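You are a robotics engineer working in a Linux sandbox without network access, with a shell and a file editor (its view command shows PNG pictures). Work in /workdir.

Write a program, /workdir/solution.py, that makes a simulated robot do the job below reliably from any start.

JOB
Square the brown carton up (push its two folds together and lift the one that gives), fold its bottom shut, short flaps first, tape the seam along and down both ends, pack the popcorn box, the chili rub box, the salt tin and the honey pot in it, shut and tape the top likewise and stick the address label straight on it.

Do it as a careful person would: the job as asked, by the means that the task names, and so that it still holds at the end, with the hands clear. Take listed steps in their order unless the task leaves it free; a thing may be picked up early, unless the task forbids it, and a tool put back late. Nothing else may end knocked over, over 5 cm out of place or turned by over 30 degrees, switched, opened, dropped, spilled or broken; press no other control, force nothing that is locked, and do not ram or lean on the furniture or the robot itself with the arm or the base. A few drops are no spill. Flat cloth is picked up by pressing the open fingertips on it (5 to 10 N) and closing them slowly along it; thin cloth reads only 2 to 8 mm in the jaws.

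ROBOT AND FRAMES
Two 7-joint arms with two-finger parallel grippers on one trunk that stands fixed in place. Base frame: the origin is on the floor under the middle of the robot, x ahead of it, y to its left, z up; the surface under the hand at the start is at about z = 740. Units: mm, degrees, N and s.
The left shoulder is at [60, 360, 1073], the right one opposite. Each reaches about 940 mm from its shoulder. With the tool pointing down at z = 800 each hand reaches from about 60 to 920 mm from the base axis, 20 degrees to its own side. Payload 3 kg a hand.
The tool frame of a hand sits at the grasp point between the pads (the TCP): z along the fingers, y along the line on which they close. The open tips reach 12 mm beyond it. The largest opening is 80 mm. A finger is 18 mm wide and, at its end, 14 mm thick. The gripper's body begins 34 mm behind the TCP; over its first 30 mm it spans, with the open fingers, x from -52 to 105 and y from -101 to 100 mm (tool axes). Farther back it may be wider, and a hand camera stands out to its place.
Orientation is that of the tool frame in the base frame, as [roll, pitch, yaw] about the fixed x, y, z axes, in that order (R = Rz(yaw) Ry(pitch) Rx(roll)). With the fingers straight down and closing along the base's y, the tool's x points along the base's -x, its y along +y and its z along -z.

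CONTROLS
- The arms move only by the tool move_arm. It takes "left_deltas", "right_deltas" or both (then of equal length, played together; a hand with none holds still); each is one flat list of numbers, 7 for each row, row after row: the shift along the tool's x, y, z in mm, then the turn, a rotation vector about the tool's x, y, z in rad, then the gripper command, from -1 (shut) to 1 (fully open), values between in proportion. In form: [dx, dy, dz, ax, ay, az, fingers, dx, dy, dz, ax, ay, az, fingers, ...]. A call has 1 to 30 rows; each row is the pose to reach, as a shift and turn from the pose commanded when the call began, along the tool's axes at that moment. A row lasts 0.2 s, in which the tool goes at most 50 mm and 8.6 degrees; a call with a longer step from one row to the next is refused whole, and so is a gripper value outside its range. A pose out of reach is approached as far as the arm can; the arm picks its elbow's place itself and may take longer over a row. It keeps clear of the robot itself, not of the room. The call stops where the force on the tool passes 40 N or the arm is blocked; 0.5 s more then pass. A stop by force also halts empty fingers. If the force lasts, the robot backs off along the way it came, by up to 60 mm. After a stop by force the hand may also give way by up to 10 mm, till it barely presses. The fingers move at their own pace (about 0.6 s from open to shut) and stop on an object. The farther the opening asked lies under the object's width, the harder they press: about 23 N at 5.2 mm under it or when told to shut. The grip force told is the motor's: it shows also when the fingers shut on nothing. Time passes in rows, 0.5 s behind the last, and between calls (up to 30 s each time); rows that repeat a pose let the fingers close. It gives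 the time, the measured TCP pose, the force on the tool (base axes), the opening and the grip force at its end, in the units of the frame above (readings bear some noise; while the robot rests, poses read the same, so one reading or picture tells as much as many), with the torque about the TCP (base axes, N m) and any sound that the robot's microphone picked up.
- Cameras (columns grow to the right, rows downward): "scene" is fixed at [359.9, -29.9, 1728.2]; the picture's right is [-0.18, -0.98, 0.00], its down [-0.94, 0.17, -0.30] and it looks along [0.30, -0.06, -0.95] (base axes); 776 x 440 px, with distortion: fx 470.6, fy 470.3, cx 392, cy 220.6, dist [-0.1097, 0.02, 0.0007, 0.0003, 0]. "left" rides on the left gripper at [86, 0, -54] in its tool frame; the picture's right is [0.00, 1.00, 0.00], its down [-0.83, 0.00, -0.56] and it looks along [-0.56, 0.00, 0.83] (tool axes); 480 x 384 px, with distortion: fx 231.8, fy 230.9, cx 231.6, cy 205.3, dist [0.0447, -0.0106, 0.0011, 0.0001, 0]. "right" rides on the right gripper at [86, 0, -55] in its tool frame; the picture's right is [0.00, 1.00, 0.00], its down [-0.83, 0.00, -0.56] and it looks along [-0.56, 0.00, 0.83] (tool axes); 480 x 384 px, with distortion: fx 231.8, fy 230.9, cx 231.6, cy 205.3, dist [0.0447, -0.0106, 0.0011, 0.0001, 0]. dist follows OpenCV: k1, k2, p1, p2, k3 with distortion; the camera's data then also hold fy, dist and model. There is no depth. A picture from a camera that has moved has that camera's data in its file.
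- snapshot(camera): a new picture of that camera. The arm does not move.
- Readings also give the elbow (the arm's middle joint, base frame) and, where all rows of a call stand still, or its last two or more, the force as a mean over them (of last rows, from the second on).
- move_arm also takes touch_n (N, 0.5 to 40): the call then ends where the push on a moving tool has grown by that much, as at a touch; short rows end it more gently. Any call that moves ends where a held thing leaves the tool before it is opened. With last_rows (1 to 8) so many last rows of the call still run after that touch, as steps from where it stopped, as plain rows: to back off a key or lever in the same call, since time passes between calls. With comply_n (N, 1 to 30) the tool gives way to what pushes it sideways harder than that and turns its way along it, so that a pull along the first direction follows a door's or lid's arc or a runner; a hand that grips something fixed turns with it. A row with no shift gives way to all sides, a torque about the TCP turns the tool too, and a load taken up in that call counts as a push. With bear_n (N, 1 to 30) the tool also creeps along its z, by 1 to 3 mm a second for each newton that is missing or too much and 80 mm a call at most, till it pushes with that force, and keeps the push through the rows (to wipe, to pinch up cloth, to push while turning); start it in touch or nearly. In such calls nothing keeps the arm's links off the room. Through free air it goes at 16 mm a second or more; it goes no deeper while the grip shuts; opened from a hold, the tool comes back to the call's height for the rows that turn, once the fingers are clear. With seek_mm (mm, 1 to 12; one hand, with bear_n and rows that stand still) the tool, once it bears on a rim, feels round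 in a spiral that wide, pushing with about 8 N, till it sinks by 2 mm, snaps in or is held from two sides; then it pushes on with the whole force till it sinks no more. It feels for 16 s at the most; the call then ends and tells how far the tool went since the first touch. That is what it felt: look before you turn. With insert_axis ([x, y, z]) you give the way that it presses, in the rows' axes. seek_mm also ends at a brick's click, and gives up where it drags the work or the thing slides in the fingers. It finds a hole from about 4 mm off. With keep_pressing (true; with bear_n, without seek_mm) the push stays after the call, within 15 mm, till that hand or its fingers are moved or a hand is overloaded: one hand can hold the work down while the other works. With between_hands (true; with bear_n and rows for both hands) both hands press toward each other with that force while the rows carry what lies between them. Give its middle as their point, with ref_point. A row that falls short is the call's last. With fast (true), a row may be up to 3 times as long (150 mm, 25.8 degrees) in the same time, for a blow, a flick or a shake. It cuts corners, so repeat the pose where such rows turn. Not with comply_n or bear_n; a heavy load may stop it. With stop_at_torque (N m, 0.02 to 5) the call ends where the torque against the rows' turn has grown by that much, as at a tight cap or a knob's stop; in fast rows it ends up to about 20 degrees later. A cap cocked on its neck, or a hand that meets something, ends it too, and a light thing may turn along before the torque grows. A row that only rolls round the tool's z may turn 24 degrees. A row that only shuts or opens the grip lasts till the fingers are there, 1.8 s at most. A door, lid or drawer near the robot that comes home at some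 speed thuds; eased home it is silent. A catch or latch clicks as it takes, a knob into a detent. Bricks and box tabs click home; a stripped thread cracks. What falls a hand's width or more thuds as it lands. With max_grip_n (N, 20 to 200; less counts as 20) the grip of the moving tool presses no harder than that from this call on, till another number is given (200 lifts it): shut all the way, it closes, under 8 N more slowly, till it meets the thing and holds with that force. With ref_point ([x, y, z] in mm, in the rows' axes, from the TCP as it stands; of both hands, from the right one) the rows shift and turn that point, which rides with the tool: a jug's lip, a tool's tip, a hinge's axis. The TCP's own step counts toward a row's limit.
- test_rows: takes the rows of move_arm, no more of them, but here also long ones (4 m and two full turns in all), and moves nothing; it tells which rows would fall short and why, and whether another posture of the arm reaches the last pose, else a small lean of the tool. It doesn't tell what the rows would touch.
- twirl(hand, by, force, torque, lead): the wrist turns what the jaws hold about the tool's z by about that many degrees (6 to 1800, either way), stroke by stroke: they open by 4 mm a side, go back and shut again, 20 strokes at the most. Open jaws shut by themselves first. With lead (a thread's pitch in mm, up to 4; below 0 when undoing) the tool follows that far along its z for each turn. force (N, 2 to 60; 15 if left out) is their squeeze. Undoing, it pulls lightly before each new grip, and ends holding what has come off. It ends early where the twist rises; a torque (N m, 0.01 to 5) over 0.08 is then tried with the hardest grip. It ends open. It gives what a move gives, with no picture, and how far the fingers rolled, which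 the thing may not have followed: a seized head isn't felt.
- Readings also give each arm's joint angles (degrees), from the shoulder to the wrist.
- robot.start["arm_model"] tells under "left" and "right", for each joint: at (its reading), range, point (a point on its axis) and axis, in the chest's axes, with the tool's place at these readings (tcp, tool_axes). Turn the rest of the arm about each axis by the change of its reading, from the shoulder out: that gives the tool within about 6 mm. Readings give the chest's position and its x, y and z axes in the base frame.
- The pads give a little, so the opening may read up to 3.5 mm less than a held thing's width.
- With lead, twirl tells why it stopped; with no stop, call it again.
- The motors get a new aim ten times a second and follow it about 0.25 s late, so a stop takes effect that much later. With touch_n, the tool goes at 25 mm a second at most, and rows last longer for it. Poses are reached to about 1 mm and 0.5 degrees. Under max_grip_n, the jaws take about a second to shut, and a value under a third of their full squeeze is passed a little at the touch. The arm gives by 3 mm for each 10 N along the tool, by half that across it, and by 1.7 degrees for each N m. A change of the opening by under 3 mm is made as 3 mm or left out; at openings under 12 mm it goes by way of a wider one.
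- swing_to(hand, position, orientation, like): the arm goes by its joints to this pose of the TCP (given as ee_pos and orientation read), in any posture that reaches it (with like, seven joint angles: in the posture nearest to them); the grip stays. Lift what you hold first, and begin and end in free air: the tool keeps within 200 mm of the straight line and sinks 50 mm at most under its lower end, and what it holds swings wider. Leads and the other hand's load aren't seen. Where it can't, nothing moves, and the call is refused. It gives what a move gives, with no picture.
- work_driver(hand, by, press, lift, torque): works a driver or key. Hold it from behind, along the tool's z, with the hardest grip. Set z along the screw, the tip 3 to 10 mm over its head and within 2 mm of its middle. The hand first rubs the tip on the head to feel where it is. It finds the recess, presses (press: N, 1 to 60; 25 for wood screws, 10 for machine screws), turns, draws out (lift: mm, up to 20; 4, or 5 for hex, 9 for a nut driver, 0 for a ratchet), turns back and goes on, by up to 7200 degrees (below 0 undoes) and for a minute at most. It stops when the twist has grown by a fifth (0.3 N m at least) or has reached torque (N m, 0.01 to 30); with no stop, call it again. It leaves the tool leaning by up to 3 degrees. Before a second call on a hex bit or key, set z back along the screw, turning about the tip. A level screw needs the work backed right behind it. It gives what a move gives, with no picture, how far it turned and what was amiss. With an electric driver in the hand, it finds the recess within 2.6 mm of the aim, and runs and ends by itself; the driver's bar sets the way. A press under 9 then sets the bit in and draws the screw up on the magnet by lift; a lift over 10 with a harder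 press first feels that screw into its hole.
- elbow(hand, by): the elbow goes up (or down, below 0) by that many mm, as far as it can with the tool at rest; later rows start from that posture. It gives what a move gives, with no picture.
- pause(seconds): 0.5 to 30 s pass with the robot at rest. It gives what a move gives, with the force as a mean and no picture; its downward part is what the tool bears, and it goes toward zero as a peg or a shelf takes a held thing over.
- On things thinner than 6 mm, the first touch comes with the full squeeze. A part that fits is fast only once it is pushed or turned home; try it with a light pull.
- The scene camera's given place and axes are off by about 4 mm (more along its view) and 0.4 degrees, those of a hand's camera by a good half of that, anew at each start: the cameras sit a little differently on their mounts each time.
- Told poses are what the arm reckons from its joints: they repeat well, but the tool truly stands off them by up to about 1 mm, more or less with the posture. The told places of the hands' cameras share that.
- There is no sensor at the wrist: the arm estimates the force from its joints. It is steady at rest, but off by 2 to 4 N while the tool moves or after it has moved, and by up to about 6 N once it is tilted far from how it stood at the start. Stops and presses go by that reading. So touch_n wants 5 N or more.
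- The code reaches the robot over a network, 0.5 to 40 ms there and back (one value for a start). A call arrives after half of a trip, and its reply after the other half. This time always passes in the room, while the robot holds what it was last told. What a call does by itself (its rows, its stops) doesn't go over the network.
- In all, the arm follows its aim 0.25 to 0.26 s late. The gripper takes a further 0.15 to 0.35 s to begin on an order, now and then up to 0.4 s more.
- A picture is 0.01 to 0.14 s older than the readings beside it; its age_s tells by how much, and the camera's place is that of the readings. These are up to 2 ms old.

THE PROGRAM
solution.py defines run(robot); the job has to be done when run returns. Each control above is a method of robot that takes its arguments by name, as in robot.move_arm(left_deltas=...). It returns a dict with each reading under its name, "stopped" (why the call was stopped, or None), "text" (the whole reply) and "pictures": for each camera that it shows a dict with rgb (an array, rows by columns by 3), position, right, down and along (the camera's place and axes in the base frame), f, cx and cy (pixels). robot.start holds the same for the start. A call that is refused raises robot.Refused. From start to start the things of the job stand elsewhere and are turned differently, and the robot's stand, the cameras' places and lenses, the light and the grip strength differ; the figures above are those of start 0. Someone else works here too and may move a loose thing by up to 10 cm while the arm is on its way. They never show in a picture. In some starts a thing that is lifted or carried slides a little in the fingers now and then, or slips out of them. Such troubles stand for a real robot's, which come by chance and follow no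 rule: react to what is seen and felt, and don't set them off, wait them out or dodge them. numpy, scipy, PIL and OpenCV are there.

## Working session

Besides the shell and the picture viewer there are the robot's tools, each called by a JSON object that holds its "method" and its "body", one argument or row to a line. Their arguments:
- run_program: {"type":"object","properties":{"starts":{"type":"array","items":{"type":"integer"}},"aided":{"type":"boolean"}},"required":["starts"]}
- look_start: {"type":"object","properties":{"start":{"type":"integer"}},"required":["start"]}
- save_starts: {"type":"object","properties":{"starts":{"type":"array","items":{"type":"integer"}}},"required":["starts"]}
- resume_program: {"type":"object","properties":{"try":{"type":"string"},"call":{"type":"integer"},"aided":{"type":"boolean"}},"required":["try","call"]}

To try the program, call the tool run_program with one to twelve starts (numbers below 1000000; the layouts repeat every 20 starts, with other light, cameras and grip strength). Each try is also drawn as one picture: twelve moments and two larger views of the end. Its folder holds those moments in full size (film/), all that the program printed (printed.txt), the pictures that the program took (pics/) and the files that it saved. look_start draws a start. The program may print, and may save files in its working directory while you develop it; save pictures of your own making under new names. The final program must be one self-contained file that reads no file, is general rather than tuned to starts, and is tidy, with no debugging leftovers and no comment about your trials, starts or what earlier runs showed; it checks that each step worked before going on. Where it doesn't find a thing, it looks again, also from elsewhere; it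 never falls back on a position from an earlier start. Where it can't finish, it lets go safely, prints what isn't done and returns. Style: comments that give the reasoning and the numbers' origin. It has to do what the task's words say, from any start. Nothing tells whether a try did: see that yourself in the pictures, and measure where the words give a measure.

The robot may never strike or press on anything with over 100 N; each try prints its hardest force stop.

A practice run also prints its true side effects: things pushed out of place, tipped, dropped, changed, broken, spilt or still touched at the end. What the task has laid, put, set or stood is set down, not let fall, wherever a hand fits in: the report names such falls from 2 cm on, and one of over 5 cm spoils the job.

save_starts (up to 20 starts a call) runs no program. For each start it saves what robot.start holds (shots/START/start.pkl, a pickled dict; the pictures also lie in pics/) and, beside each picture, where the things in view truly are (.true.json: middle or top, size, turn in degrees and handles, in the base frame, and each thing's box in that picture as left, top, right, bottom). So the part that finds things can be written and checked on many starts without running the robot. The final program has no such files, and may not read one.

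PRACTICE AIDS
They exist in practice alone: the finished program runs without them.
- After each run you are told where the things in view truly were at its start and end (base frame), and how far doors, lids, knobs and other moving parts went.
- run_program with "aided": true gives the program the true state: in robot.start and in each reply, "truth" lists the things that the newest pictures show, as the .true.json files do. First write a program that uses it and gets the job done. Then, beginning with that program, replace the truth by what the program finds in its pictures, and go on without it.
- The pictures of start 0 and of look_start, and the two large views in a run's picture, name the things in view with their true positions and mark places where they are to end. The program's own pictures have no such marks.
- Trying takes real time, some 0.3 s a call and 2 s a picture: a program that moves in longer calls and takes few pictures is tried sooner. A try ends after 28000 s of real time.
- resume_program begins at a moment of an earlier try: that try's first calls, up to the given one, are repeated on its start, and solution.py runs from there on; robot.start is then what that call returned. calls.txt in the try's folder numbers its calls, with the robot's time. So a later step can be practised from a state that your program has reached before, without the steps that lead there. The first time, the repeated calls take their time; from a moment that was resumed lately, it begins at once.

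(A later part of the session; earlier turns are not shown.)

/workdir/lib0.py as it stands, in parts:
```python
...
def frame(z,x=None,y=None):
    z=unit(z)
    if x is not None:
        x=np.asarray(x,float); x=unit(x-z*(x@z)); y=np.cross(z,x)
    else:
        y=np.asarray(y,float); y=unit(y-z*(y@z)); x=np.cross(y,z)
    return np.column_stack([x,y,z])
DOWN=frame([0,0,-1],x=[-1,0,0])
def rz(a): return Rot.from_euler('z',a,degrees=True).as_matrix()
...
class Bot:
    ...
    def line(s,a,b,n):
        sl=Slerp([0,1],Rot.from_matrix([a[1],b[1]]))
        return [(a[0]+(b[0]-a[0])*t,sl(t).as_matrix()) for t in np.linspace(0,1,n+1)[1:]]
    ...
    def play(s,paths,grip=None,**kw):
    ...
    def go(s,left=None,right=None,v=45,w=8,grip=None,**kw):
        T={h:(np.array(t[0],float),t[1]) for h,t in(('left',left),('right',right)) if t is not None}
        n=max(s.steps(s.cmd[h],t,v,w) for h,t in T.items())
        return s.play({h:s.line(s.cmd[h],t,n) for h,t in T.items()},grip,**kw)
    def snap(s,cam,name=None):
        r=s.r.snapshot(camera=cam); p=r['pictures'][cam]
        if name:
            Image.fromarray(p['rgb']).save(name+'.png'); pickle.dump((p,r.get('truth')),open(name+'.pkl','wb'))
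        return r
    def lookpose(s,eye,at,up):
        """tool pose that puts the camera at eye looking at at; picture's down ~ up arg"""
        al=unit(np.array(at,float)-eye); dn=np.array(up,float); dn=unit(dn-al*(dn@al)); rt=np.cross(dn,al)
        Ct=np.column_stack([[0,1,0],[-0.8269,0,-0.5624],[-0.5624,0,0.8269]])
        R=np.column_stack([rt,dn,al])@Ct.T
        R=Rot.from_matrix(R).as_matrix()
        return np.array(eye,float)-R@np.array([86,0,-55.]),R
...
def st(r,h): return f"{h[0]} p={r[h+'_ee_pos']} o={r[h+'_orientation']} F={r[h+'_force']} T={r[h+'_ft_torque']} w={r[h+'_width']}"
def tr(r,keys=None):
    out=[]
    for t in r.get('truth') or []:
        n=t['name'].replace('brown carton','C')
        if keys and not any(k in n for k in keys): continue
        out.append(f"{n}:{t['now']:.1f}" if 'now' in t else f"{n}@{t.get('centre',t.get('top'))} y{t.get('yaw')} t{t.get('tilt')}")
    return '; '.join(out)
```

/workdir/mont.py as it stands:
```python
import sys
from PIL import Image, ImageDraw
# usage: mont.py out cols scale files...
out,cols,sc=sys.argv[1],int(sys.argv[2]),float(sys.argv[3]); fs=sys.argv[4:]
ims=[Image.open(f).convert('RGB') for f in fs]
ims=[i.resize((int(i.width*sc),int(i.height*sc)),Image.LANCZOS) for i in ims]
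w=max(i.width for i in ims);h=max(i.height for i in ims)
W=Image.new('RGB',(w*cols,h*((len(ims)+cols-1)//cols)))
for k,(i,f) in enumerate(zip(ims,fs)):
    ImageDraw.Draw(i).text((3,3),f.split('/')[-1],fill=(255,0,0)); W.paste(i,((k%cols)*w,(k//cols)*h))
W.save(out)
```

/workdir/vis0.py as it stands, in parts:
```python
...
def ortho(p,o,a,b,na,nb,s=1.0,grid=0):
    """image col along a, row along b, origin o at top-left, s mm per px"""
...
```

{"method": "resume_program", "body": {
  "try": "008_start14",
  "call": 54,
  "aided": true
}}

```text
start 14: the program ran to its end; ended at 74 s after 22 calls; force stops 0; side effects: none; picture: runs/009_start14/film.png
truly, at the start (base frame, mm): brown carton middle [629.0, -185.0, 742.0], turned -90.0 degrees; popcorn box middle [700.0, 32.0, 771.0], turned -90.0 degrees; brown carton inside top [581.0, -185.0, 818.0], turned -90.0 degrees; chili rub box middle [700.0, 138.0, 768.0], turned -90.0 degrees; salt tin middle [796.0, 35.0, 772.0], turned -90.0 degrees; honey pot middle [796.0, 135.0, 775.0], turned -90.0 degrees; address label middle [537.0, 60.0, 815.0], turned -90.0 degrees; brown carton back wall middle [629.0, -335.0, 751.0], turned to 178.0 degrees (shut 90.0, open 0.0); brown carton back bottom flap middle [537.0, -335.0, 751.0], turned to 0.0 degrees (shut 90.0, open 0.0); brown carton back top flap middle [720.0, -335.0, 751.0], turned to 0.0 degrees (shut 90.0, open 0.0); brown carton front bottom flap middle [537.0, -185.0, 742.0], turned to 0.0 degrees (shut 90.0, open 0.0); label feeder middle [563.0, 60.0, 777.0], turned -90.0 degrees; brown carton left bottom flap middle [541.0, -150.0, 748.0], turned to 0.0 degrees (shut 90.0, open 0.0); brown carton left wall middle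 [629.0, -150.0, 748.0], turned to 2.0 degrees (shut 90.0, open 0.0); brown carton front top flap middle [720.0, -185.0, 742.0], turned to 0.0 degrees (shut 90.0, open 0.0); red tape gun middle [659.0, -559.0, 769.0], turned 0.0 degrees
truly, at the end (base frame, mm): brown carton middle [638.0, -252.0, 742.0], turned -96.0 degrees; popcorn box middle [700.0, 32.0, 771.0], turned -90.0 degrees; brown carton inside top [591.0, -247.0, 818.0], turned -96.0 degrees; chili rub box middle [700.0, 138.0, 768.0], turned -90.0 degrees; salt tin middle [796.0, 35.0, 772.0], turned -90.0 degrees; honey pot middle [796.0, 135.0, 775.0], turned -90.0 degrees; address label middle [537.0, 60.0, 815.0], turned -90.0 degrees; brown carton left wall middle [642.0, -213.0, 767.0], turned to 16.8 degrees (shut 90.0, open 0.0); brown carton left top flap middle [729.0, -222.0, 767.0], turned to 0.0 degrees (shut 90.0, open 0.0); brown carton left bottom flap middle [555.0, -204.0, 767.0], turned to 0.0 degrees (shut 90.0, open 0.0); brown carton front top flap middle [729.0, -261.0, 742.0], turned to 0.1 degrees (shut 90.0, open 0.0); brown carton front bottom flap middle [547.0, -243.0, 742.0], turned to 0.0 degrees (shut 90.0, open 0.0); brown carton back wall middle [624.0, -395.0, 789.0], turned to 163.2 degrees (shut 90.0, open 0.0); brown carton right bottom flap middle [533.0, -424.0, 764.0], turned to -0.0 degrees (shut 90.0, open 0.0); red tape gun middle [639.0, -683.0, 769.0], turned 0.0 degrees; brown carton back bottom flap middle [533.0, -385.0, 789.0], turned to 0.0 degrees (shut 90.0, open 0.0)
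truly, parts that move: brown carton back wall turns from 90 (shut) to 0 (open) degrees: 178 at the start, 127.1 to 178 on the way, 163.2 at the end; brown carton back bottom flap turns from 90 (shut) to 0 (open) degrees: 0 at the start, 0 to 0 on the way, 0 at the end; brown carton back top flap turns from 90 (shut) to 0 (open) degrees: 0 at the start, 0 to 0 on the way, 0 at the end; brown carton front bottom flap turns from 90 (shut) to 0 (open) degrees: 0 at the start, 0 to 0 on the way, 0 at the end; brown carton left bottom flap turns from 90 (shut) to 0 (open) degrees: 0 at the start, 0 to 0 on the way, 0 at the end; brown carton left wall turns from 90 (shut) to 0 (open) degrees: 2 at the start, 2 to 52.9 on the way, 16.8 at the end; brown carton front top flap turns from 90 (shut) to 0 (open) degrees: 0 at the start, 0 to 0.1 on the way, 0.1 at the end; brown carton left top flap turns from 90 (shut) to 0 (open) degrees: 0 at the start, 0 to 0 on the way, 0 at the end
a226 233.3 835.2 -130.0 L [2.9, 19.9, 2.6] R [-3.9, -18.1, 7.1] [642.0, -241.0, 742.0] -96.0 0 C left wall:34.7; C back wall:145.4
a228 232.0 843.8 -125.8 L [1.8, 11.5, 1.2] R [-4.6, -11.6, 4.8] [640.0, -245.0, 742.0] -96.0 0 C left wall:38.7; C back wall:141.3
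a220 223.9 853.8 -125.7 L [1.5, 11.2, 0.8] R [-2.9, -11.2, 7.6] [640.0, -246.0, 742.0] -96.0 0 C left wall:43.9; C back wall:136.2
a212 215.1 863.6 -125.1 L [1.6, 10.1, 0.3] R [-3.9, -12.0, 5.3] [640.0, -247.0, 742.0] -96.0 0 C left wall:49.1; C back wall:131.0
a205 209.1 870.0 -124.8 L [0.6, 11.2, 3.1] R [-2.3, -11.5, 3.0] [640.0, -248.0, 742.0] -96.0 0 C left wall:52.9; C back wall:127.1
a215 215.4 869.2 -120.8 L [0.7, 3.2, 2.8] R [-0.9, -1.9, 1.6] [639.0, -251.0, 743.0] -96.0 0 C left wall:50.8; C back wall:129.3
a225 224.3 861.1 -120.5 L [1.1, 3.1, 2.6] R [-1.9, -1.8, 2.2] [639.0, -252.0, 743.0] -96.0 0 C left wall:46.4; C back wall:133.6
a235 234.6 850.5 -120.1 L [0.6, 2.4, 2.3] R [-2.9, -1.3, 1.8] [639.0, -252.0, 743.0] -96.0 0 C left wall:40.7; C back wall:139.3
a250 249.4 841.1 -119.6 L [-0.2, 0.4, 0.7] R [-3.1, -0.7, 2.9] [638.0, -252.0, 742.0] -96.0 0 C left wall:16.8; C back wall:163.2
a290 289.7 840.7 -119.9 L [-0.2, 0.4, 0.9] R [-2.7, 0.2, 1.8] [638.0, -252.0, 742.0] -96.0 0 C left wall:16.8; C back wall:163.2
wait L [-0.2, 0.4, 0.9] R [-2.7, 0.2, 1.8] [638.0, -252.0, 742.0] -96.0 0 C left wall:16.8; C back wall:163.2
```

```bash
cd /workdir
cat > kin.py <<'E'
import numpy as np, pickle
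from scipy.spatial.transform import Rotation as Rot
from scipy.optimize import least_squares
M=pickle.load(open('/workdir/shots/14/start.pkl','rb'))['arm_model']; CH=np.array([0,0,1073.])
def fk(h,q,full=False):
    m=M[h]; R=np.eye(3); t=np.zeros(3); pts=[]
    for i in range(7):
        a=np.array(m['axis'][i]); a/=np.linalg.norm(a); p=np.array(m['point'][i])
        pts.append(R@p+t+CH)
        Ri=Rot.from_rotvec(a*np.radians(q[i]-m['at'][i])).as_matrix()
        t=R@(p-Ri@p)+t; R=R@Ri
    P=R@np.array(m['tcp'])+t+CH; Q=R@np.array(m['tool_axes']).T
    return (P,Q,pts) if full else (P,Q)
def ik(h,p,R,q0=None,wn=0.02):
    m=M[h]; lo,hi=np.array(m['range']).T; q0=np.array(m['at'] if q0 is None else q0,float); mid=(lo+hi)/2
    def res(q):
        P,Q=fk(h,q); return np.r_[P-p,200*Rot.from_matrix(R.T@Q).as_rotvec(),wn*(q-q0)*0.5, 3*((q-mid)/((hi-lo)/2))**8]
    s=least_squares(res,np.clip(q0,lo+1,hi-1),bounds=(lo,hi)); return s.x,np.linalg.norm(s.fun[:6])
E
python3 - <<'E'
import sys; sys.path.insert(0,'/workdir')
from kin import *; from lib0 import *
np.set_printoptions(precision=0,suppress=True)
for az in (0,45,90):
  zt=np.array([np.cos(np.radians(az)),np.sin(np.radians(az)),0]); Z=-zt; Y=np.cross(Z,[0,0,-1]); d=-Y
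  for top in (922,849):
   for cam in (1,-1):
    q=np.array([0,10,0,120,0,140,0 if cam==1 else -180.]); out=[]
    for s,hz,ang in [(-122,-50,120),(-122,12,110),(0,12,70),(122,12,50),(122,-50,25),(122,-50,60)]:
        roller=np.array([640,-230,top])+d*s+[0,0,hz]; X=-(d*np.cos(np.radians(ang))+np.array([0,0,np.sin(np.radians(ang))])); Yg=np.cross(Z,X)
        p=roller-185*X+33*Yg; q,e=ik('right',p,frame(zt,x=cam*X),q); out.append(f'{q}{e:.0f}')
    print(az,top,cam,*out[::2],out[-1])
E
cat > solution.py <<'E'
import sys; sys.path.insert(0,'/workdir')
from lib0 import *
def run(robot):
    b=Bot(robot)
    b.go(left=([550,250,1100],DOWN),right=([600,-200,1000],DOWN))
    for i,(eye,at,up) in enumerate([([580,80,1050],[580,-200,1050],[0,0,1]),([520,0,1040],[520,-200,1040],[0,0,1])]):
        r=b.go(left=b.lookpose(np.array(eye),at,up)); b.snap('left',f'h{i}')
    b.go(left=b.lookpose(np.array([600,80,1050]),[600,-200,1050],[0,0,1]),right=([600,-200,1000],rz(90)@DOWN)); b.snap('left','h2')
    b.go(right=([600,-200,1000],rz(-0)@DOWN))
    b.go(right=([600,-200,1000],rz(-90)@DOWN)); print(st(b.last,'right')); b.snap('left','h3')
E
```

```text
0 922 1 [  79.   99.  -80.  144. -164.   65.  -60.]12 [ 114.   34.  -99.  133. -157.   31. -185.]0 [ 104.   99.  -95.   99. -118.   -8. -209.]7 [ 108.   74.  -88.  114. -136.    9. -179.]0
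0 922 -1 [  79.   99.  -80.  147. -164.   71. -209.]107 [ 101.   99.  -89.  145. -164.   68. -209.]299 [  37.   99. -164.    6. -164.    2. -209.]345 [  35.   99. -164.    6. -164.  -33. -209.]270
0 849 1 [  75.   88.  -73.  142. -163.   68.  -73.]0 [ 105.   44.  -86.  135. -154.   37. -175.]0 [ 105.   99.  -86.  100. -116.   -1. -209.]19 [ 107.   79.  -82.  115. -127.   14. -180.]0
0 849 -1 [  81.   99.  -74.  145. -164.   65. -209.]112 [ 110.   99.  -81.  145. -164.   50. -209.]294 [ 115.   99.  -77.  106. -164.    1. -209.]457 [ 116.   99.  -79.  123. -164.   19. -209.]335
45 922 1 [ -12.   35.   -3.   99.  113.   70. -107.]0 [  -3.   -7.    9.  141.  131.   56. -166.]0 [ -44.  -28.   83.  159.  164.   68. -209.]35 [ -23.  -16.   49.  156.  157.   62. -186.]0
45 922 -1 [ -71.   99.   86.  105.  -40.    9. -209.]24 [ -72.   54.   76.  138.  -60.  -33. -209.]18 [ -36.  -99.  111.  159.   24.  -33. -155.]106 [ -47.  -99.   98.  158.   10.  -33. -115.]141
45 849 1 [ -14.   43.   -1.   97.  114.   71. -113.]0 [  -5.    2.   10.  142.  134.   63. -175.]0 [ -71.  -31.  109.  157.  164.   79. -209.]50 [ -81.   -8.  106.  156.  159.   72. -195.]0
45 849 -1 [ -71.   99.   80.  105.  -41.    4. -209.]41 [ -67.   64.   66.  133.  -72.  -33. -209.]29 [ 142.   99.  -59.  154.   37.  -33. -162.]105 [ 133.   99.  -70.  156.   24.  -33. -121.]138
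90 922 1 [-20.  92.  82.  27.   7.  81. -65.]15 [ -81.   66.   91.  125.   31.   50. -127.]0 [-116.   74.   80.  168.   14.   41. -182.]0 [-104.   63.   93.  153.   38.   47. -151.]0
90 922 -1 [ -35.   99.  104.   58.  -33.   63. -209.]88 [ -80.   99.   90.  138.  -80.   12. -209.]112 [ -89.   82.   67.  144. -164.  -33. -190.]28 [ -82.   83.   81.  131. -164.  -33. -140.]38
90 849 1 [  8.  93. -67.  27. 157. 102. -73.]21 [  -9.   89.   -2.    6.   90.  132. -116.]161 [  79.   90.  -69.  163.  151.  172. -204.]0 [  70.   69.  -84.  148.  119.  155. -177.]0
90 849 -1 [ -39.   99.   95.   64.  -32.   56. -209.]107 [ -66.   85.   81.  106. -164.  -33. -127.]68 [ -85.   84.   56.  139. -164.  -33. -201.]31 [ -80.   85.   71.  130. -164.  -33. -150.]40
```

{"method": "run_program", "body": {
  "starts": [14]
}}

```text
start 14: the program ran to its end; ended at 17 s after 10 calls; force stops 0; side effects: none; picture: runs/010_start14/film.png
truly, at the start (base frame, mm): brown carton middle [629.0, -185.0, 742.0], turned -90.0 degrees; popcorn box middle [700.0, 32.0, 771.0], turned -90.0 degrees; brown carton inside top [581.0, -185.0, 818.0], turned -90.0 degrees; chili rub box middle [700.0, 138.0, 768.0], turned -90.0 degrees; salt tin middle [796.0, 35.0, 772.0], turned -90.0 degrees; honey pot middle [796.0, 135.0, 775.0], turned -90.0 degrees; address label middle [537.0, 60.0, 815.0], turned -90.0 degrees; brown carton back wall middle [629.0, -335.0, 751.0], turned to 178.0 degrees (shut 90.0, open 0.0); brown carton back bottom flap middle [537.0, -335.0, 751.0], turned to 0.0 degrees (shut 90.0, open 0.0); brown carton back top flap middle [720.0, -335.0, 751.0], turned to 0.0 degrees (shut 90.0, open 0.0); brown carton front bottom flap middle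 [537.0, -185.0, 742.0], turned to 0.0 degrees (shut 90.0, open 0.0); label feeder middle [563.0, 60.0, 777.0], turned -90.0 degrees; brown carton left bottom flap middle [541.0, -150.0, 748.0], turned to 0.0 degrees (shut 90.0, open 0.0); brown carton left wall middle [629.0, -150.0, 748.0], turned to 2.0 degrees (shut 90.0, open 0.0); brown carton front top flap middle [720.0, -185.0, 742.0], turned to 0.0 degrees (shut 90.0, open 0.0); red tape gun middle [659.0, -559.0, 769.0], turned 0.0 degrees
truly, at the end (base frame, mm): popcorn box middle [700.0, 32.0, 771.0], turned -90.0 degrees; brown carton inside top [581.0, -185.0, 818.0], turned -90.0 degrees; salt tin middle [796.0, 35.0, 772.0], turned -90.0 degrees; address label middle [537.0, 60.0, 815.0], turned -90.0 degrees; brown carton left wall middle [629.0, -150.0, 748.0], turned to 2.0 degrees (shut 90.0, open 0.0); brown carton left bottom flap middle [541.0, -150.0, 748.0], turned to 0.0 degrees (shut 90.0, open 0.0); brown carton front bottom flap middle [537.0, -185.0, 742.0], turned to 0.0 degrees (shut 90.0, open 0.0); brown carton left top flap middle [716.0, -150.0, 748.0], turned to 0.0 degrees (shut 90.0, open 0.0); brown carton back wall middle [629.0, -335.0, 751.0], turned to 178.0 degrees (shut 90.0, open 0.0); brown carton front top flap middle [720.0, -185.0, 742.0], turned to 0.0 degrees (shut 90.0, open 0.0); brown carton back bottom flap middle [537.0, -335.0, 751.0], turned to 0.0 degrees (shut 90.0, open 0.0); brown carton back top flap middle [720.0, -335.0, 751.0], turned to 0.0 degrees (shut 90.0, open 0.0); label feeder middle [563.0, 60.0, 777.0], turned -90.0 degrees; gift board middle [748.0, 85.0, 746.0], turned -90.0 degrees; carton leaflet middle [978.0, -290.0, 873.0],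 turned -90.0 degrees; red tape gun middle [659.0, -559.0, 769.0], turned 0.0 degrees
truly, parts that move: brown carton back wall turns from 90 (shut) to 0 (open) degrees: 178 at the start, 178 to 178 on the way, 178 at the end; brown carton back bottom flap turns from 90 (shut) to 0 (open) degrees: 0 at the start, 0 to 0 on the way, 0 at the end; brown carton back top flap turns from 90 (shut) to 0 (open) degrees: 0 at the start, 0 to 0 on the way, 0 at the end; brown carton front bottom flap turns from 90 (shut) to 0 (open) degrees: 0 at the start, 0 to 0 on the way, 0 at the end; brown carton left bottom flap turns from 90 (shut) to 0 (open) degrees: 0 at the start, 0 to 0 on the way, 0 at the end; brown carton left wall turns from 90 (shut) to 0 (open) degrees: 2 at the start, 2 to 2 on the way, 2 at the end; brown carton front top flap turns from 90 (shut) to 0 (open) degrees: 0 at the start, 0 to 0 on the way, 0 at the end; brown carton left top flap turns from 90 (shut) to 0 (open) degrees: 0 at the start, 0 to 0 on the way, 0 at the end
r p=[600.0, -200.0, 999.7] o=[-179.9, 0.1, 89.6] F=[-2.8, -2.3, 0.6] T=[0.17, -0.26, -0.14] w=79.9
```

```bash
cd /workdir; python3 - <<'E'
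import sys; sys.path.insert(0,'/workdir')
from vis0 import *
ims=[]
for n in ('h1','h2','h3'):
    p,_=pickle.load(open(f'/workdir/runs/010_start14/{n}.pkl','rb'))
    ims.append(ortho(p,[740,-200,1270],[-1,0,0],[0,0,-1],280,300,0.5,20))
Image.fromarray(np.hstack(ims)).save('/workdir/v/m1.png')
E
```

```text
(no output)
```

View /workdir/v/m1.png

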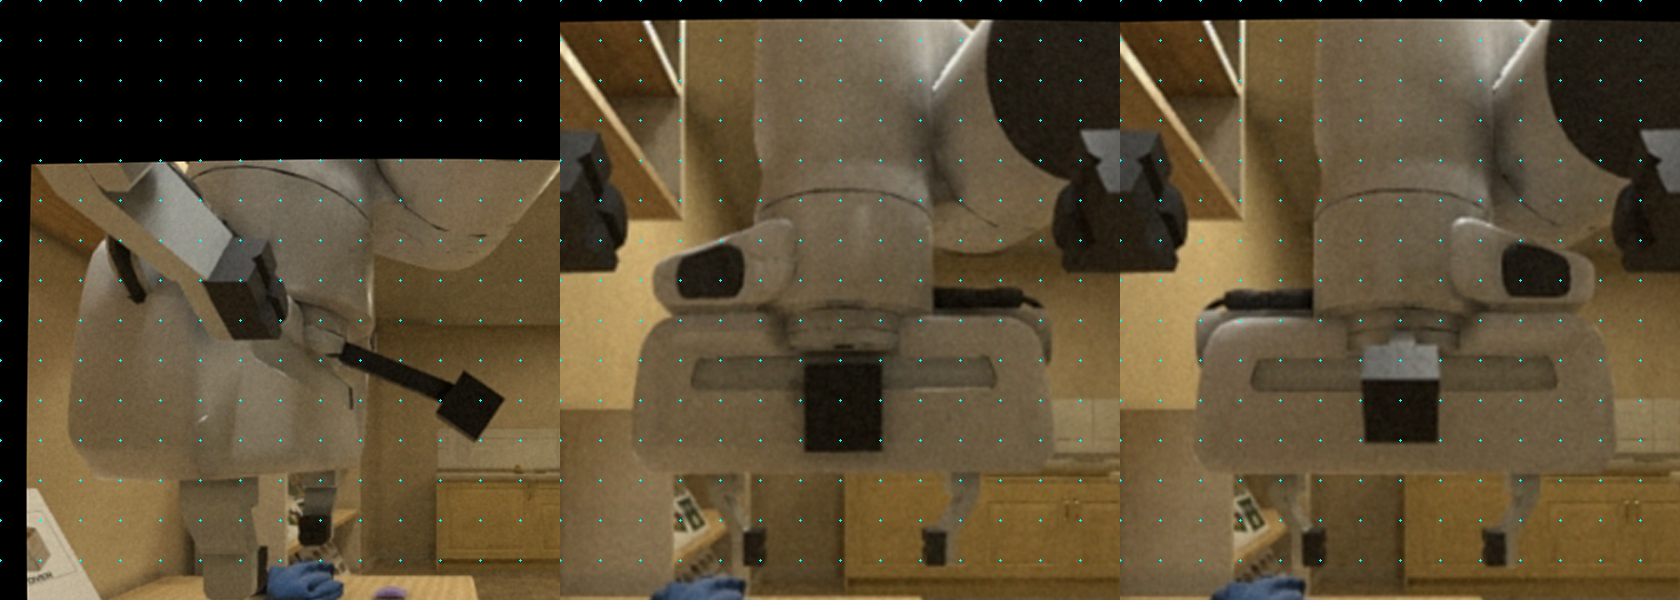

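```bash
cd /workdir
cat > kin.py <<'E'
import numpy as np, pickle
from scipy.spatial.transform import Rotation as Rot
M=pickle.load(open('/workdir/shots/14/start.pkl','rb'))['arm_model']; CH=np.array([0,0,1073.])
for m in M.values():
    for k in('axis','point','at','range','tcp','tool_axes'): m[k]=np.array(m[k],float)
    m['axis']/=np.linalg.norm(m['axis'],axis=1)[:,None]
    m['K']=np.array([[[0,-a[2],a[1]],[a[2],0,-a[0]],[-a[1],a[0],0]] for a in m['axis']]); m['K2']=m['K']@m['K']
I3=np.eye(3)
def fk(h,q,full=False):
    m=M[h]; R=I3; t=np.zeros(3); pts=[]; ax=[]
    a=np.radians(q-m['at']); Rs=I3+np.sin(a)[:,None,None]*m['K']+(1-np.cos(a))[:,None,None]*m['K2']
    for i in range(7):
        p=m['point'][i]; w=R@p+t; pts.append(w); ax.append(R@m['axis'][i])
        R=R@Rs[i]; t=w-R@p
    P=R@m['tcp']+t+CH; Q=R@m['tool_axes'].T
    return (P,Q,np.array(pts)+CH,np.array(ax)) if full else (P,Q)
def rv(R):
    v=np.array([R[2,1]-R[1,2],R[0,2]-R[2,0],R[1,0]-R[0,1]])/2; s=np.linalg.norm(v); c=(np.trace(R)-1)/2
    return v*(np.arctan2(s,c)/s) if s>1e-9 else v
def ik(h,p,R,q0=None,it=60,k=0.15):
    m=M[h]; lo,hi=m['range'].T; q=np.array(m['at'] if q0 is None else q0,float); mid=(lo+hi)/2; half=(hi-lo)/2
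    for i in range(it):
        P,Q,pts,ax=fk(h,q,True); e=np.r_[p-P,200*rv(R@Q.T)]; n=np.linalg.norm(e)
        J=np.vstack([np.cross(ax,P-pts).T,200*ax.T]); Ji=J.T@np.linalg.inv(J@J.T+100*np.eye(6))
        g=-k*((q-mid)/half)**5 if i<it-6 else np.zeros(7)
        dq=Ji@(e*min(1,80/(n+1e-9)))+(np.eye(7)-Ji@J)@g
        q=np.clip(q+np.degrees(dq),lo,hi)
    return q,n
def margin(h,q):
    lo,hi=M[h]['range'].T; return np.minimum(q-lo,hi-q).min()
E
cat > search.py <<'E'
import sys; sys.path.insert(0,'/workdir')
from kin import *; from lib0 import *
import itertools
np.set_printoptions(precision=0,suppress=True)
rng=np.random.default_rng(0); res=[]
seeds=[np.array([a,20,b,110,c,d,e],float) for a,b in((0,0),(-40,60),(40,-60)) for c,d in((0,0),(110,60),(-110,60)) for e in(-45,)]
for az,beta,cam,c in itertools.product((0,25,50,90),(0,30),(1,-1),((620,-200),(720,-260),(600,-330))):
    zt=np.array([np.cos(np.radians(az)),np.sin(np.radians(az)),0]); Z=-zt; d=-np.cross(Z,[0,0,-1]); best=(-1,)
    def pose(top,s,hz,ang):
        roller=np.array([*c,top])+d*s+[0,0,hz]; X=-(d*np.cos(np.radians(ang))+np.array([0,0,np.sin(np.radians(ang))])); Yg=np.cross(Z,X)
        return roller-185*X+33*Yg,frame(zt*np.cos(np.radians(beta))+X*np.sin(np.radians(beta)),x=cam*X)
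    for q in seeds:
      for q7 in (-130,40):
        q=q.copy(); q[6]=q7; q0,e=ik('right',*pose(885,0,12,70),q,it=40)
        if e>2: continue
        mm=1e9; lowz=1e9
        for top in(922,849):
          for seq in ([(-122,12,90),(-122,-50,105)],[(122,12,50),(122,-50,25),(122,-50,60)]):
            q=q0
            for k in seq:
                q,e=ik('right',*pose(top,*k),q,it=18); mm=min(mm,margin('right',q) if e<3 else -1); lowz=min(lowz,fk('right',q,True)[2][3:,2].min())
                if mm<0: break
            if mm<0: break
          if mm<0: break
        if mm>best[0] and lowz>830: best=(round(mm),q0,round(lowz))
    if best[0]>0: print(az,beta,cam,c,*best,flush=True)
E
time python3 search.py
```

```text
0 30 1 (620, -200) 20 [  71.   -6.  -49.  133. -103.   32.   96.] 928
0 30 1 (720, -260) 24 [ -55.   24.   73.  119. -113.   38.   86.] 928
0 30 1 (600, -330) 8 [  78.  -35.  -67.  144. -120.   42.   85.] 928
0 30 -1 (620, -200) 11 [  70.   -6.  -47.  133. -103.   32.  -84.] 928
0 30 -1 (720, -260) 22 [ -47.   18.   63.  118. -111.   32.  -91.] 928
0 30 -1 (600, -330) 26 [  65.  -23.  -57.  142. -119.   31.  -87.] 928
25 30 1 (620, -200) 9 [ -62.  -20.   84.  127.  154.    6. -155.] 877
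25 30 1 (720, -260) 22 [ -69.   48.   85.  120. -127.   25.   62.] 928
25 30 1 (600, -330) 14 [  80.  -57.  -79.  144. -128.   27.   56.] 928
25 30 -1 (620, -200) 10 [-62. -20.  84. 127. 156.   6.  22.] 882
25 30 -1 (720, -260) 4 [ 38.  11. -24. 110. 150.   3.  11.] 887
25 30 -1 (600, -330) 3 [ -9. -13.  19. 138. 144.  10.  14.] 884
50 0 -1 (720, -260) 19 [-64.  25.  69. 124. 111.  46.   9.] 907
50 30 1 (620, -200) 8 [ -79.   57.   91.  134. -119.   12.   37.] 928
90 0 1 (620, -200) 1 [ -79.   63.   88.  129.   38.   47. -135.] 907
90 0 1 (600, -330) 9 [ -94.   60.   85.  127.   33.   64. -133.] 907
90 0 -1 (620, -200) 9 [-58.  19.  56. 125.  76.  81.  25.] 907
90 0 -1 (600, -330) 15 [-70.  21.  53. 123.  65.  92.  27.] 907
real	0m8.049s
user	0m8.136s
sys	0m0.048s
```

```bash
cd /workdir
cat >> lib0.py <<'E'
Z=np.array([0,0,1.])
def cs(a): return np.cos(np.radians(a))
def sn(a): return np.sin(np.radians(a))
def hd(a): return np.array([cs(a),sn(a),0.])
def at(point,R,feat): return np.asarray(point,float)-R@np.asarray(feat,float),R
def rep(b,tag,keys=('left wall',),name=None,cam='scene'):
    r=b.snap(cam,name); T={t['name']:t for t in r['truth']}; b.T=T
    c=T.get('brown carton',{}); i=T.get('brown carton inside',{})
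    print(tag,'L',b.last['left_force'],'R',b.last['right_force'],c.get('centre'),c.get('yaw'),c.get('tilt'),tr(r,keys))
    return T
E
cat > solution.py <<'E'
import sys; sys.path.insert(0,'/workdir')
from lib0 import *
def run(robot):
    b=Bot(robot)
    # two-finger drag
    T=rep(b,'start'); c=np.array(T['brown carton']['centre']); yaw=T['brown carton']['yaw']; c[2]=740
    R=rz(yaw+90)@DOWN; p=c+hd(yaw)*75
    b.go(right=(p+Z*60,R),grip={'right':1})
    b.go(right=(p+Z*20,R),v=8,grip={'right':1}); print(st(b.last,'right'))
    b.go(right=([640,-360,760],DOWN),v=6,w=2); print(st(b.last,'right'))
    b.go(right=([640,-360,860],DOWN))
    T=rep(b,'dragged'); c=np.array(T['brown carton']['centre']); yaw=T['brown carton']['yaw']; c[2]=740
    u=hd(yaw); A=c-110*u
    def L(du,lean=0,h=0):
        R=frame(sn(lean)*u-cs(lean)*Z,x=-u); return at(A+u*(du-1)+Z*(2+18*sn(lean)+h),R,[-9,0,12])
    def Rr(th,du,lean=8,h=0):
        R=frame(-sn(lean)*u-cs(lean)*Z,y=-u)
        top=7+150*sn(th); low=top-80*sn(lean)
        return at(A+u*(221+150*cs(th)+du+max(0,-(top-low)*cs(th)/sn(th)))+Z*(low+h),R,[0,-40,12])
    b.go(left=L(-15,h=90),right=Rr(2,15,h=90),grip={'left':0.25,'right':1})
    b.go(left=L(-15),right=Rr(2,15,h=3),v=25)
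    b.go(left=L(13),right=Rr(2,-13,h=3),v=4); rep(b,'pushed')
    for ths in ([4,7,10,14],[20,27,35,42],[50,58,66,74]):
        Ls=[];Rs=[]
        for th in ths:
            e=np.interp(th,[0,10,20,35,74],[13,13,7,3,2]); lean=np.interp(th,[30,66],[0,28])
            Ls.append(L(e,lean)); Rs.append(Rr(th,-e,np.interp(th,[10,40],[8,12]),np.interp(th,[0,10,60,74],[3,3,2,-3])))
        P={'left':[],'right':[]}; l,r=b.cmd['left'],b.cmd['right']
        for l2,r2 in zip(Ls,Rs):
            P['left']+=b.line(l,l2,3); P['right']+=b.line(r,r2,3); l,r=l2,r2
        b.play(P); rep(b,f'th{ths[-1]}',name=f's{ths[-1]}')
    b.go(left=L(-30,28,100),v=25); b.go(left=L(-150,28,200)); rep(b,'left off')
    t0=74
    for t in (90,105,115,122):
        b.play({'right':[Rr(x,-1,12,-3) for x in np.linspace(t0,t,6)[1:]]}); t0=t; rep(b,f'th{t}',name=f's{t}')
    b.play({'right':[Rr(x,2,12,3) for x in np.linspace(t0,90,8)[1:]]+[Rr(90,20,12,15),Rr(90,50,12,30)]}); rep(b,'released',name='srel')
E
sed -i 's/^    # two-finger drag/    b.go(left=([550,250,1100],DOWN),right=([610,-577,900],DOWN)); b.go(right=([610,-577,769],DOWN),v=25); b.grip("right",-1,6); b.go(right=([610,-577,780],DOWN),v=25); b.go(right=([590,-710,780],DOWN),v=25); b.go(right=([590,-710,769],DOWN),v=10); b.grip("right",1,5); b.go(right=([590,-710,900],DOWN))/' solution.py
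```

```text
(no output)
```

{"method": "run_program", "body": {
  "starts": [14],
  "aided": true
}}

```text
start 14: the program crashed; ended at 42 s after 28 calls; force stops 1, the hardest at 42 N; side effects: none; picture: runs/011_start14/film.png
truly, at the start (base frame, mm): brown carton middle [629.0, -185.0, 742.0], turned -90.0 degrees; popcorn box middle [700.0, 32.0, 771.0], turned -90.0 degrees; brown carton inside top [581.0, -185.0, 818.0], turned -90.0 degrees; chili rub box middle [700.0, 138.0, 768.0], turned -90.0 degrees; salt tin middle [796.0, 35.0, 772.0], turned -90.0 degrees; honey pot middle [796.0, 135.0, 775.0], turned -90.0 degrees; address label middle [537.0, 60.0, 815.0], turned -90.0 degrees; brown carton back wall middle [629.0, -335.0, 751.0], turned to 178.0 degrees (shut 90.0, open 0.0); brown carton back bottom flap middle [537.0, -335.0, 751.0], turned to 0.0 degrees (shut 90.0, open 0.0); brown carton back top flap middle [720.0, -335.0, 751.0], turned to 0.0 degrees (shut 90.0, open 0.0); brown carton front bottom flap middle [537.0, -185.0, 742.0], turned to 0.0 degrees (shut 90.0, open 0.0); label feeder middle [563.0, 60.0, 777.0], turned -90.0 degrees; brown carton left bottom flap middle [541.0, -150.0, 748.0], turned to 0.0 degrees (shut 90.0, open 0.0); brown carton left wall middle [629.0, -150.0, 748.0], turned to 2.0 degrees (shut 90.0, open 0.0); brown carton front top flap middle [720.0, -185.0, 742.0], turned to 0.0 degrees (shut 90.0, open 0.0); red tape gun middle [659.0, -559.0, 769.0], turned 0.0 degrees
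truly, at the end (base frame, mm): brown carton middle [642.0, -273.0, 742.0], turned -90.0 degrees; popcorn box middle [700.0, 32.0, 771.0], turned -90.0 degrees; brown carton inside top [595.0, -273.0, 818.0], turned -90.0 degrees; chili rub box middle [700.0, 138.0, 768.0], turned -90.0 degrees; salt tin middle [796.0, 35.0, 772.0], turned -90.0 degrees; honey pot middle [796.0, 135.0, 775.0], turned -90.0 degrees; address label middle [537.0, 60.0, 815.0], turned -90.0 degrees; brown carton back wall middle [642.0, -423.0, 754.0], turned to 177.0 degrees (shut 90.0, open 0.0); brown carton back bottom flap middle [551.0, -423.0, 754.0], turned to 0.0 degrees (shut 90.0, open 0.0); brown carton back top flap middle [733.0, -423.0, 754.0], turned to 0.0 degrees (shut 90.0, open 0.0); label feeder middle [563.0, 60.0, 777.0], turned -90.0 degrees; red tape gun middle [639.0, -693.0, 769.0], turned 0.0 degrees; gift board middle [748.0, 85.0, 746.0], turned -90.0 degrees; brown carton front bottom flap middle [551.0, -273.0, 742.0], turned to 0.1 degrees (shut 90.0, open 0.0); brown carton front top flap middle [734.0, -273.0, 742.0], turned to 0.0 degrees (shut 90.0, open 0.0); brown carton left wall middle [642.0, -238.0, 750.0], turned to 3.0 degrees (shut 90.0, open 0.0)
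truly, parts that move: brown carton back wall turns from 90 (shut) to 0 (open) degrees: 178 at the start, 177 to 178 on the way, 177 at the end; brown carton back bottom flap turns from 90 (shut) to 0 (open) degrees: 0 at the start, 0 to 0 on the way, 0 at the end; brown carton back top flap turns from 90 (shut) to 0 (open) degrees: 0 at the start, 0 to 0 on the way, 0 at the end; brown carton front bottom flap turns from 90 (shut) to 0 (open) degrees: 0 at the start, 0 to 0.1 on the way, 0.1 at the end; brown carton left bottom flap turns from 90 (shut) to 0 (open) degrees: 0 at the start, 0 to 0 on the way, 0 at the end; brown carton left wall turns from 90 (shut) to 0 (open) degrees: 2 at the start, 2 to 3 on the way, 3 at the end; brown carton front top flap turns from 90 (shut) to 0 (open) degrees: 0 at the start, 0 to 0.1 on the way, 0 at the end; brown carton left top flap turns from 90 (shut) to 0 (open) degrees: 0 at the start, 0 to 0 on the way, 0 at the end
start L [-0.4, -0.1, -0.3] R [-3.0, -1.3, 2.2] [629.0, -185.0, 742.0] -90.0 0 
r p=[629.1, -261.5, 764.9] o=[-179.9, 0.1, -179.9] F=[-5.5, -1.4, 11.6] T=[-0.05, -0.13, -0.01] w=79.9
r p=[641.3, -359.3, 764.7] o=[-179.9, 0.2, -179.8] F=[-1.4, 2.1, 10.8] T=[0.04, -0.03, -0.06] w=79.9
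dragged L [-0.7, -0.7, 0.0] R [0.4, -1.0, 1.7] [640.0, -282.0, 742.0] -90.0 0 C left wall:2.0
pushed L [-1.6, 23.5, 5.4] R [-1.7, -25.6, 1.0] [643.0, -284.0, 742.0] -90.0 0 C left wall:2.0
th14 L [-0.4, 21.0, 4.6] R [-0.3, -24.0, 2.1] [643.0, -283.0, 751.0] -90.0 5 C left wall:2.0
th42 L [-2.2, 22.7, 1.2] R [-1.4, -29.8, 7.4] [642.0, -269.0, 770.0] -90.0 15 C left wall:2.0
STOP stopped in row 4 (right hand): the force on the tool passed its limit at 42 N (the readings are from after the stop); the commanded pose is now the measured one
th74 L [-0.8, -2.0, 0.5] R [-0.1, 0.1, -0.9] [642.0, -273.0, 742.0] -90.0 0 C left wall:3.0
left off L [-0.9, -2.3, 0.3] R [-1.7, -1.1, -0.9] [642.0, -273.0, 742.0] -90.0 0 C left wall:3.0
Traceback (most recent call last):
  File "solution.py", line 35, in run
    b.play({'right':[Rr(x,-1,12,-3) for x in np.linspace(t0,t,6)[1:]]}); t0=t; rep(b,f'th{t}',name=f's{t}')
    ~~~~~~^^^^^^^^^^^^^^^^^^^^^^^^^^^^^^^^^^^^^^^^^^^^^^^^^^^^^^^^^^^^^
  File "/workdir/lib0.py", line 39, in play
    s.last=s.r.move_arm(**args,**kw)
           ~~~~~~~~~~~~^^^^^^^^^^^^^
Refused: row 1 steps farther than a row can; nothing moved
```

```bash
cd /workdir; grep -n snapshot runs/011_start14/calls.txt | head -3; cat > solution.py <<'E'
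import sys; sys.path.insert(0,'/workdir')
from lib0 import *
def run(robot):
    b=Bot(robot)
    u=hd(-90); A=np.array([640,-282,740.])-110*u
    def L(du,lean=0,h=0):
        R=frame(sn(lean)*u-cs(lean)*Z,x=-u); return at(A+u*(du-1)+Z*(1.2+max(0,18*sn(lean))+h),R,[-9,0,12])
    def Rr(du,lean=0,h=0):
        R=frame(-sn(lean)*u-cs(lean)*Z,x=-u); return at(A+u*(371+du)+Z*(2+h),R,[9,0,12])
    b.go(left=L(-15,h=90),right=Rr(15,h=90),grip={'left':0.25,'right':0.25})
    for ll,lr in((0,0),(5,0),(5,-5),(0,-5),(10,-5)):
        b.go(left=L(-6,ll),right=Rr(6,lr),v=25); out=[]
        for e in (5,8,11,14):
            b.go(left=L(e,ll),right=Rr(-e,lr),v=4)
            b.go(right=Rr(-e-0.5,lr,8),v=3)
            r=b.snap('scene'); T={t['name']:t for t in r['truth']}
            th=T['brown carton left wall']['now'] if 'brown carton left wall' in T else 180-T['brown carton back wall']['now']
            out.append(f"F{r['left_force'][1]:.0f}:{th:.1f}")
            b.go(left=L(-1,ll),right=Rr(1,lr,3),v=4); b.go(right=Rr(2,lr),v=4)
            if th>4: break
        print(ll,lr,out)
E
```

```text
9:9 13.2 s snapshot
14:14 24.2 s snapshot
18:18 30.6 s snapshot
```

{"method": "resume_program", "body": {
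  "try": "011_start14",
  "call": 14,
  "aided": true
}}

```text
start 14: the program crashed; ended at 32 s after 5 calls; force stops 0; side effects: parcel is still touched; parcel right is still touched; parcel back is still touched; parcel left is still touched; picture: runs/012_start14/film.png
truly, at the start (base frame, mm): brown carton middle [629.0, -185.0, 742.0], turned -90.0 degrees; popcorn box middle [700.0, 32.0, 771.0], turned -90.0 degrees; brown carton inside top [581.0, -185.0, 818.0], turned -90.0 degrees; chili rub box middle [700.0, 138.0, 768.0], turned -90.0 degrees; salt tin middle [796.0, 35.0, 772.0], turned -90.0 degrees; honey pot middle [796.0, 135.0, 775.0], turned -90.0 degrees; address label middle [537.0, 60.0, 815.0], turned -90.0 degrees; brown carton back wall middle [629.0, -335.0, 751.0], turned to 178.0 degrees (shut 90.0, open 0.0); brown carton back bottom flap middle [537.0, -335.0, 751.0], turned to 0.0 degrees (shut 90.0, open 0.0); brown carton back top flap middle [720.0, -335.0, 751.0], turned to 0.0 degrees (shut 90.0, open 0.0); brown carton front bottom flap middle [537.0, -185.0, 742.0], turned to 0.0 degrees (shut 90.0, open 0.0); label feeder middle [563.0, 60.0, 777.0], turned -90.0 degrees; brown carton left bottom flap middle [541.0, -150.0, 748.0], turned to 0.0 degrees (shut 90.0, open 0.0); brown carton left wall middle [629.0, -150.0, 748.0], turned to 2.0 degrees (shut 90.0, open 0.0); brown carton front top flap middle [720.0, -185.0, 742.0], turned to 0.0 degrees (shut 90.0, open 0.0); red tape gun middle [659.0, -559.0, 769.0], turned 0.0 degrees
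truly, at the end (base frame, mm): brown carton middle [641.0, -282.0, 744.0], turned -90.0 degrees; popcorn box middle [700.0, 32.0, 771.0], turned -90.0 degrees; brown carton inside top [594.0, -280.0, 821.0], turned -90.0 degrees; chili rub box middle [700.0, 138.0, 768.0], turned -90.0 degrees; salt tin middle [796.0, 35.0, 772.0], turned -90.0 degrees; honey pot middle [796.0, 135.0, 775.0], turned -90.0 degrees; address label middle [537.0, 60.0, 815.0], turned -90.0 degrees; brown carton left wall middle [641.0, -247.0, 750.0], turned to 2.0 degrees (shut 90.0, open 0.0); brown carton back wall middle [640.0, -432.0, 756.0], turned to 178.0 degrees (shut 90.0, open 0.0); brown carton left top flap middle [728.0, -247.0, 750.0], turned to 0.0 degrees (shut 90.0, open 0.0); brown carton left bottom flap middle [553.0, -247.0, 750.0], turned to 0.0 degrees (shut 90.0, open 0.0); red tape gun middle [639.0, -693.0, 769.0], turned 0.0 degrees; brown carton front top flap middle [732.0, -282.0, 744.0], turned to 0.1 degrees (shut 90.0, open 0.0); brown carton back bottom flap middle [549.0, -431.0, 756.0], turned to 0.0 degrees (shut 90.0, open 0.0); brown carton back top flap middle [732.0, -432.0, 756.0], turned to 0.0 degrees (shut 90.0, open 0.0); brown carton front bottom flap middle [549.0, -282.0, 744.0], turned to 0.1 degrees (shut 90.0, open 0.0)
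truly, parts that move: brown carton back wall turns from 90 (shut) to 0 (open) degrees: 178 at the start, 178 to 178 on the way, 178 at the end; brown carton back bottom flap turns from 90 (shut) to 0 (open) degrees: 0 at the start, 0 to 0 on the way, 0 at the end; brown carton back top flap turns from 90 (shut) to 0 (open) degrees: 0 at the start, 0 to 0 on the way, 0 at the end; brown carton front bottom flap turns from 90 (shut) to 0 (open) degrees: 0 at the start, 0 to 0.1 on the way, 0.1 at the end; brown carton left bottom flap turns from 90 (shut) to 0 (open) degrees: 0 at the start, 0 to 0 on the way, 0 at the end; brown carton left wall turns from 90 (shut) to 0 (open) degrees: 2 at the start, 2 to 2 on the way, 2 at the end; brown carton front top flap turns from 90 (shut) to 0 (open) degrees: 0 at the start, 0 to 0.1 on the way, 0.1 at the end; brown carton left top flap turns from 90 (shut) to 0 (open) degrees: 0 at the start, 0 to 0 on the way, 0 at the end
Traceback (most recent call last):
  File "solution.py", line 18, in run
    out.append(f"F{r['left_force'][1]:.0f}:{th:.1f}")
                   ~^^^^^^^^^^^^^^
KeyError: 'left_force'
```

```bash
cd /workdir; sed -i "s/r\['left_force'\]/b.last['left_force']/" solution.py
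```

```text
(no output)
```

{"method": "resume_program", "body": {
  "try": "011_start14",
  "call": 14,
  "aided": true
}}

```text
start 14: the program ran to its end; ended at 106 s after 91 calls; force stops 0; side effects: none; picture: runs/013_start14/film.png
truly, at the start (base frame, mm): brown carton middle [629.0, -185.0, 742.0], turned -90.0 degrees; popcorn box middle [700.0, 32.0, 771.0], turned -90.0 degrees; brown carton inside top [581.0, -185.0, 818.0], turned -90.0 degrees; chili rub box middle [700.0, 138.0, 768.0], turned -90.0 degrees; salt tin middle [796.0, 35.0, 772.0], turned -90.0 degrees; honey pot middle [796.0, 135.0, 775.0], turned -90.0 degrees; address label middle [537.0, 60.0, 815.0], turned -90.0 degrees; brown carton back wall middle [629.0, -335.0, 751.0], turned to 178.0 degrees (shut 90.0, open 0.0); brown carton back bottom flap middle [537.0, -335.0, 751.0], turned to 0.0 degrees (shut 90.0, open 0.0); brown carton back top flap middle [720.0, -335.0, 751.0], turned to 0.0 degrees (shut 90.0, open 0.0); brown carton front bottom flap middle [537.0, -185.0, 742.0], turned to 0.0 degrees (shut 90.0, open 0.0); label feeder middle [563.0, 60.0, 777.0], turned -90.0 degrees; brown carton left bottom flap middle [541.0, -150.0, 748.0], turned to 0.0 degrees (shut 90.0, open 0.0); brown carton left wall middle [629.0, -150.0, 748.0], turned to 2.0 degrees (shut 90.0, open 0.0); brown carton front top flap middle [720.0, -185.0, 742.0], turned to 0.0 degrees (shut 90.0, open 0.0); red tape gun middle [659.0, -559.0, 769.0], turned 0.0 degrees
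truly, at the end (base frame, mm): brown carton middle [637.0, -281.0, 742.0], turned -90.0 degrees; popcorn box middle [700.0, 32.0, 771.0], turned -90.0 degrees; brown carton inside top [589.0, -281.0, 818.0], turned -90.0 degrees; chili rub box middle [700.0, 138.0, 768.0], turned -90.0 degrees; salt tin middle [796.0, 35.0, 772.0], turned -90.0 degrees; honey pot middle [796.0, 135.0, 775.0], turned -90.0 degrees; address label middle [537.0, 60.0, 815.0], turned -90.0 degrees; brown carton left wall middle [637.0, -246.0, 748.0], turned to 2.0 degrees (shut 90.0, open 0.0); brown carton left top flap middle [724.0, -246.0, 748.0], turned to 0.0 degrees (shut 90.0, open 0.0); brown carton back wall middle [637.0, -431.0, 751.0], turned to 178.0 degrees (shut 90.0, open 0.0); brown carton left bottom flap middle [549.0, -246.0, 748.0], turned to 0.0 degrees (shut 90.0, open 0.0); red tape gun middle [639.0, -693.0, 769.0], turned 0.0 degrees; brown carton front top flap middle [728.0, -281.0, 742.0], turned to 0.1 degrees (shut 90.0, open 0.0); brown carton back top flap middle [728.0, -431.0, 751.0], turned to 0.0 degrees (shut 90.0, open 0.0); brown carton back bottom flap middle [545.0, -431.0, 751.0], turned to 0.0 degrees (shut 90.0, open 0.0); brown carton front bottom flap middle [545.0, -281.0, 742.0], turned to 0.1 degrees (shut 90.0, open 0.0)
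truly, parts that move: brown carton back wall turns from 90 (shut) to 0 (open) degrees: 178 at the start, 174.3 to 178 on the way, 178 at the end; brown carton back bottom flap turns from 90 (shut) to 0 (open) degrees: 0 at the start, 0 to 0 on the way, 0 at the end; brown carton back top flap turns from 90 (shut) to 0 (open) degrees: 0 at the start, 0 to 0 on the way, 0 at the end; brown carton front bottom flap turns from 90 (shut) to 0 (open) degrees: 0 at the start, 0 to 0.1 on the way, 0.1 at the end; brown carton left bottom flap turns from 90 (shut) to 0 (open) degrees: 0 at the start, 0 to 0 on the way, 0 at the end; brown carton left wall turns from 90 (shut) to 0 (open) degrees: 2 at the start, 2 to 5.7 on the way, 2 at the end; brown carton front top flap turns from 90 (shut) to 0 (open) degrees: 0 at the start, 0 to 0.1 on the way, 0.1 at the end; brown carton left top flap turns from 90 (shut) to 0 (open) degrees: 0 at the start, 0 to 0 on the way, 0 at the end
0 0 ['F8:2.0', 'F14:2.0', 'F20:5.4']
5 0 ['F7:2.0', 'F13:2.2', 'F21:2.0', 'F28:5.7']
5 -5 ['F8:2.1', 'F14:2.0', 'F22:5.3']
0 -5 ['F10:2.0', 'F16:2.0', 'F23:5.6']
10 -5 ['F10:2.0', 'F15:2.1', 'F20:2.1', 'F26:5.7']
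```

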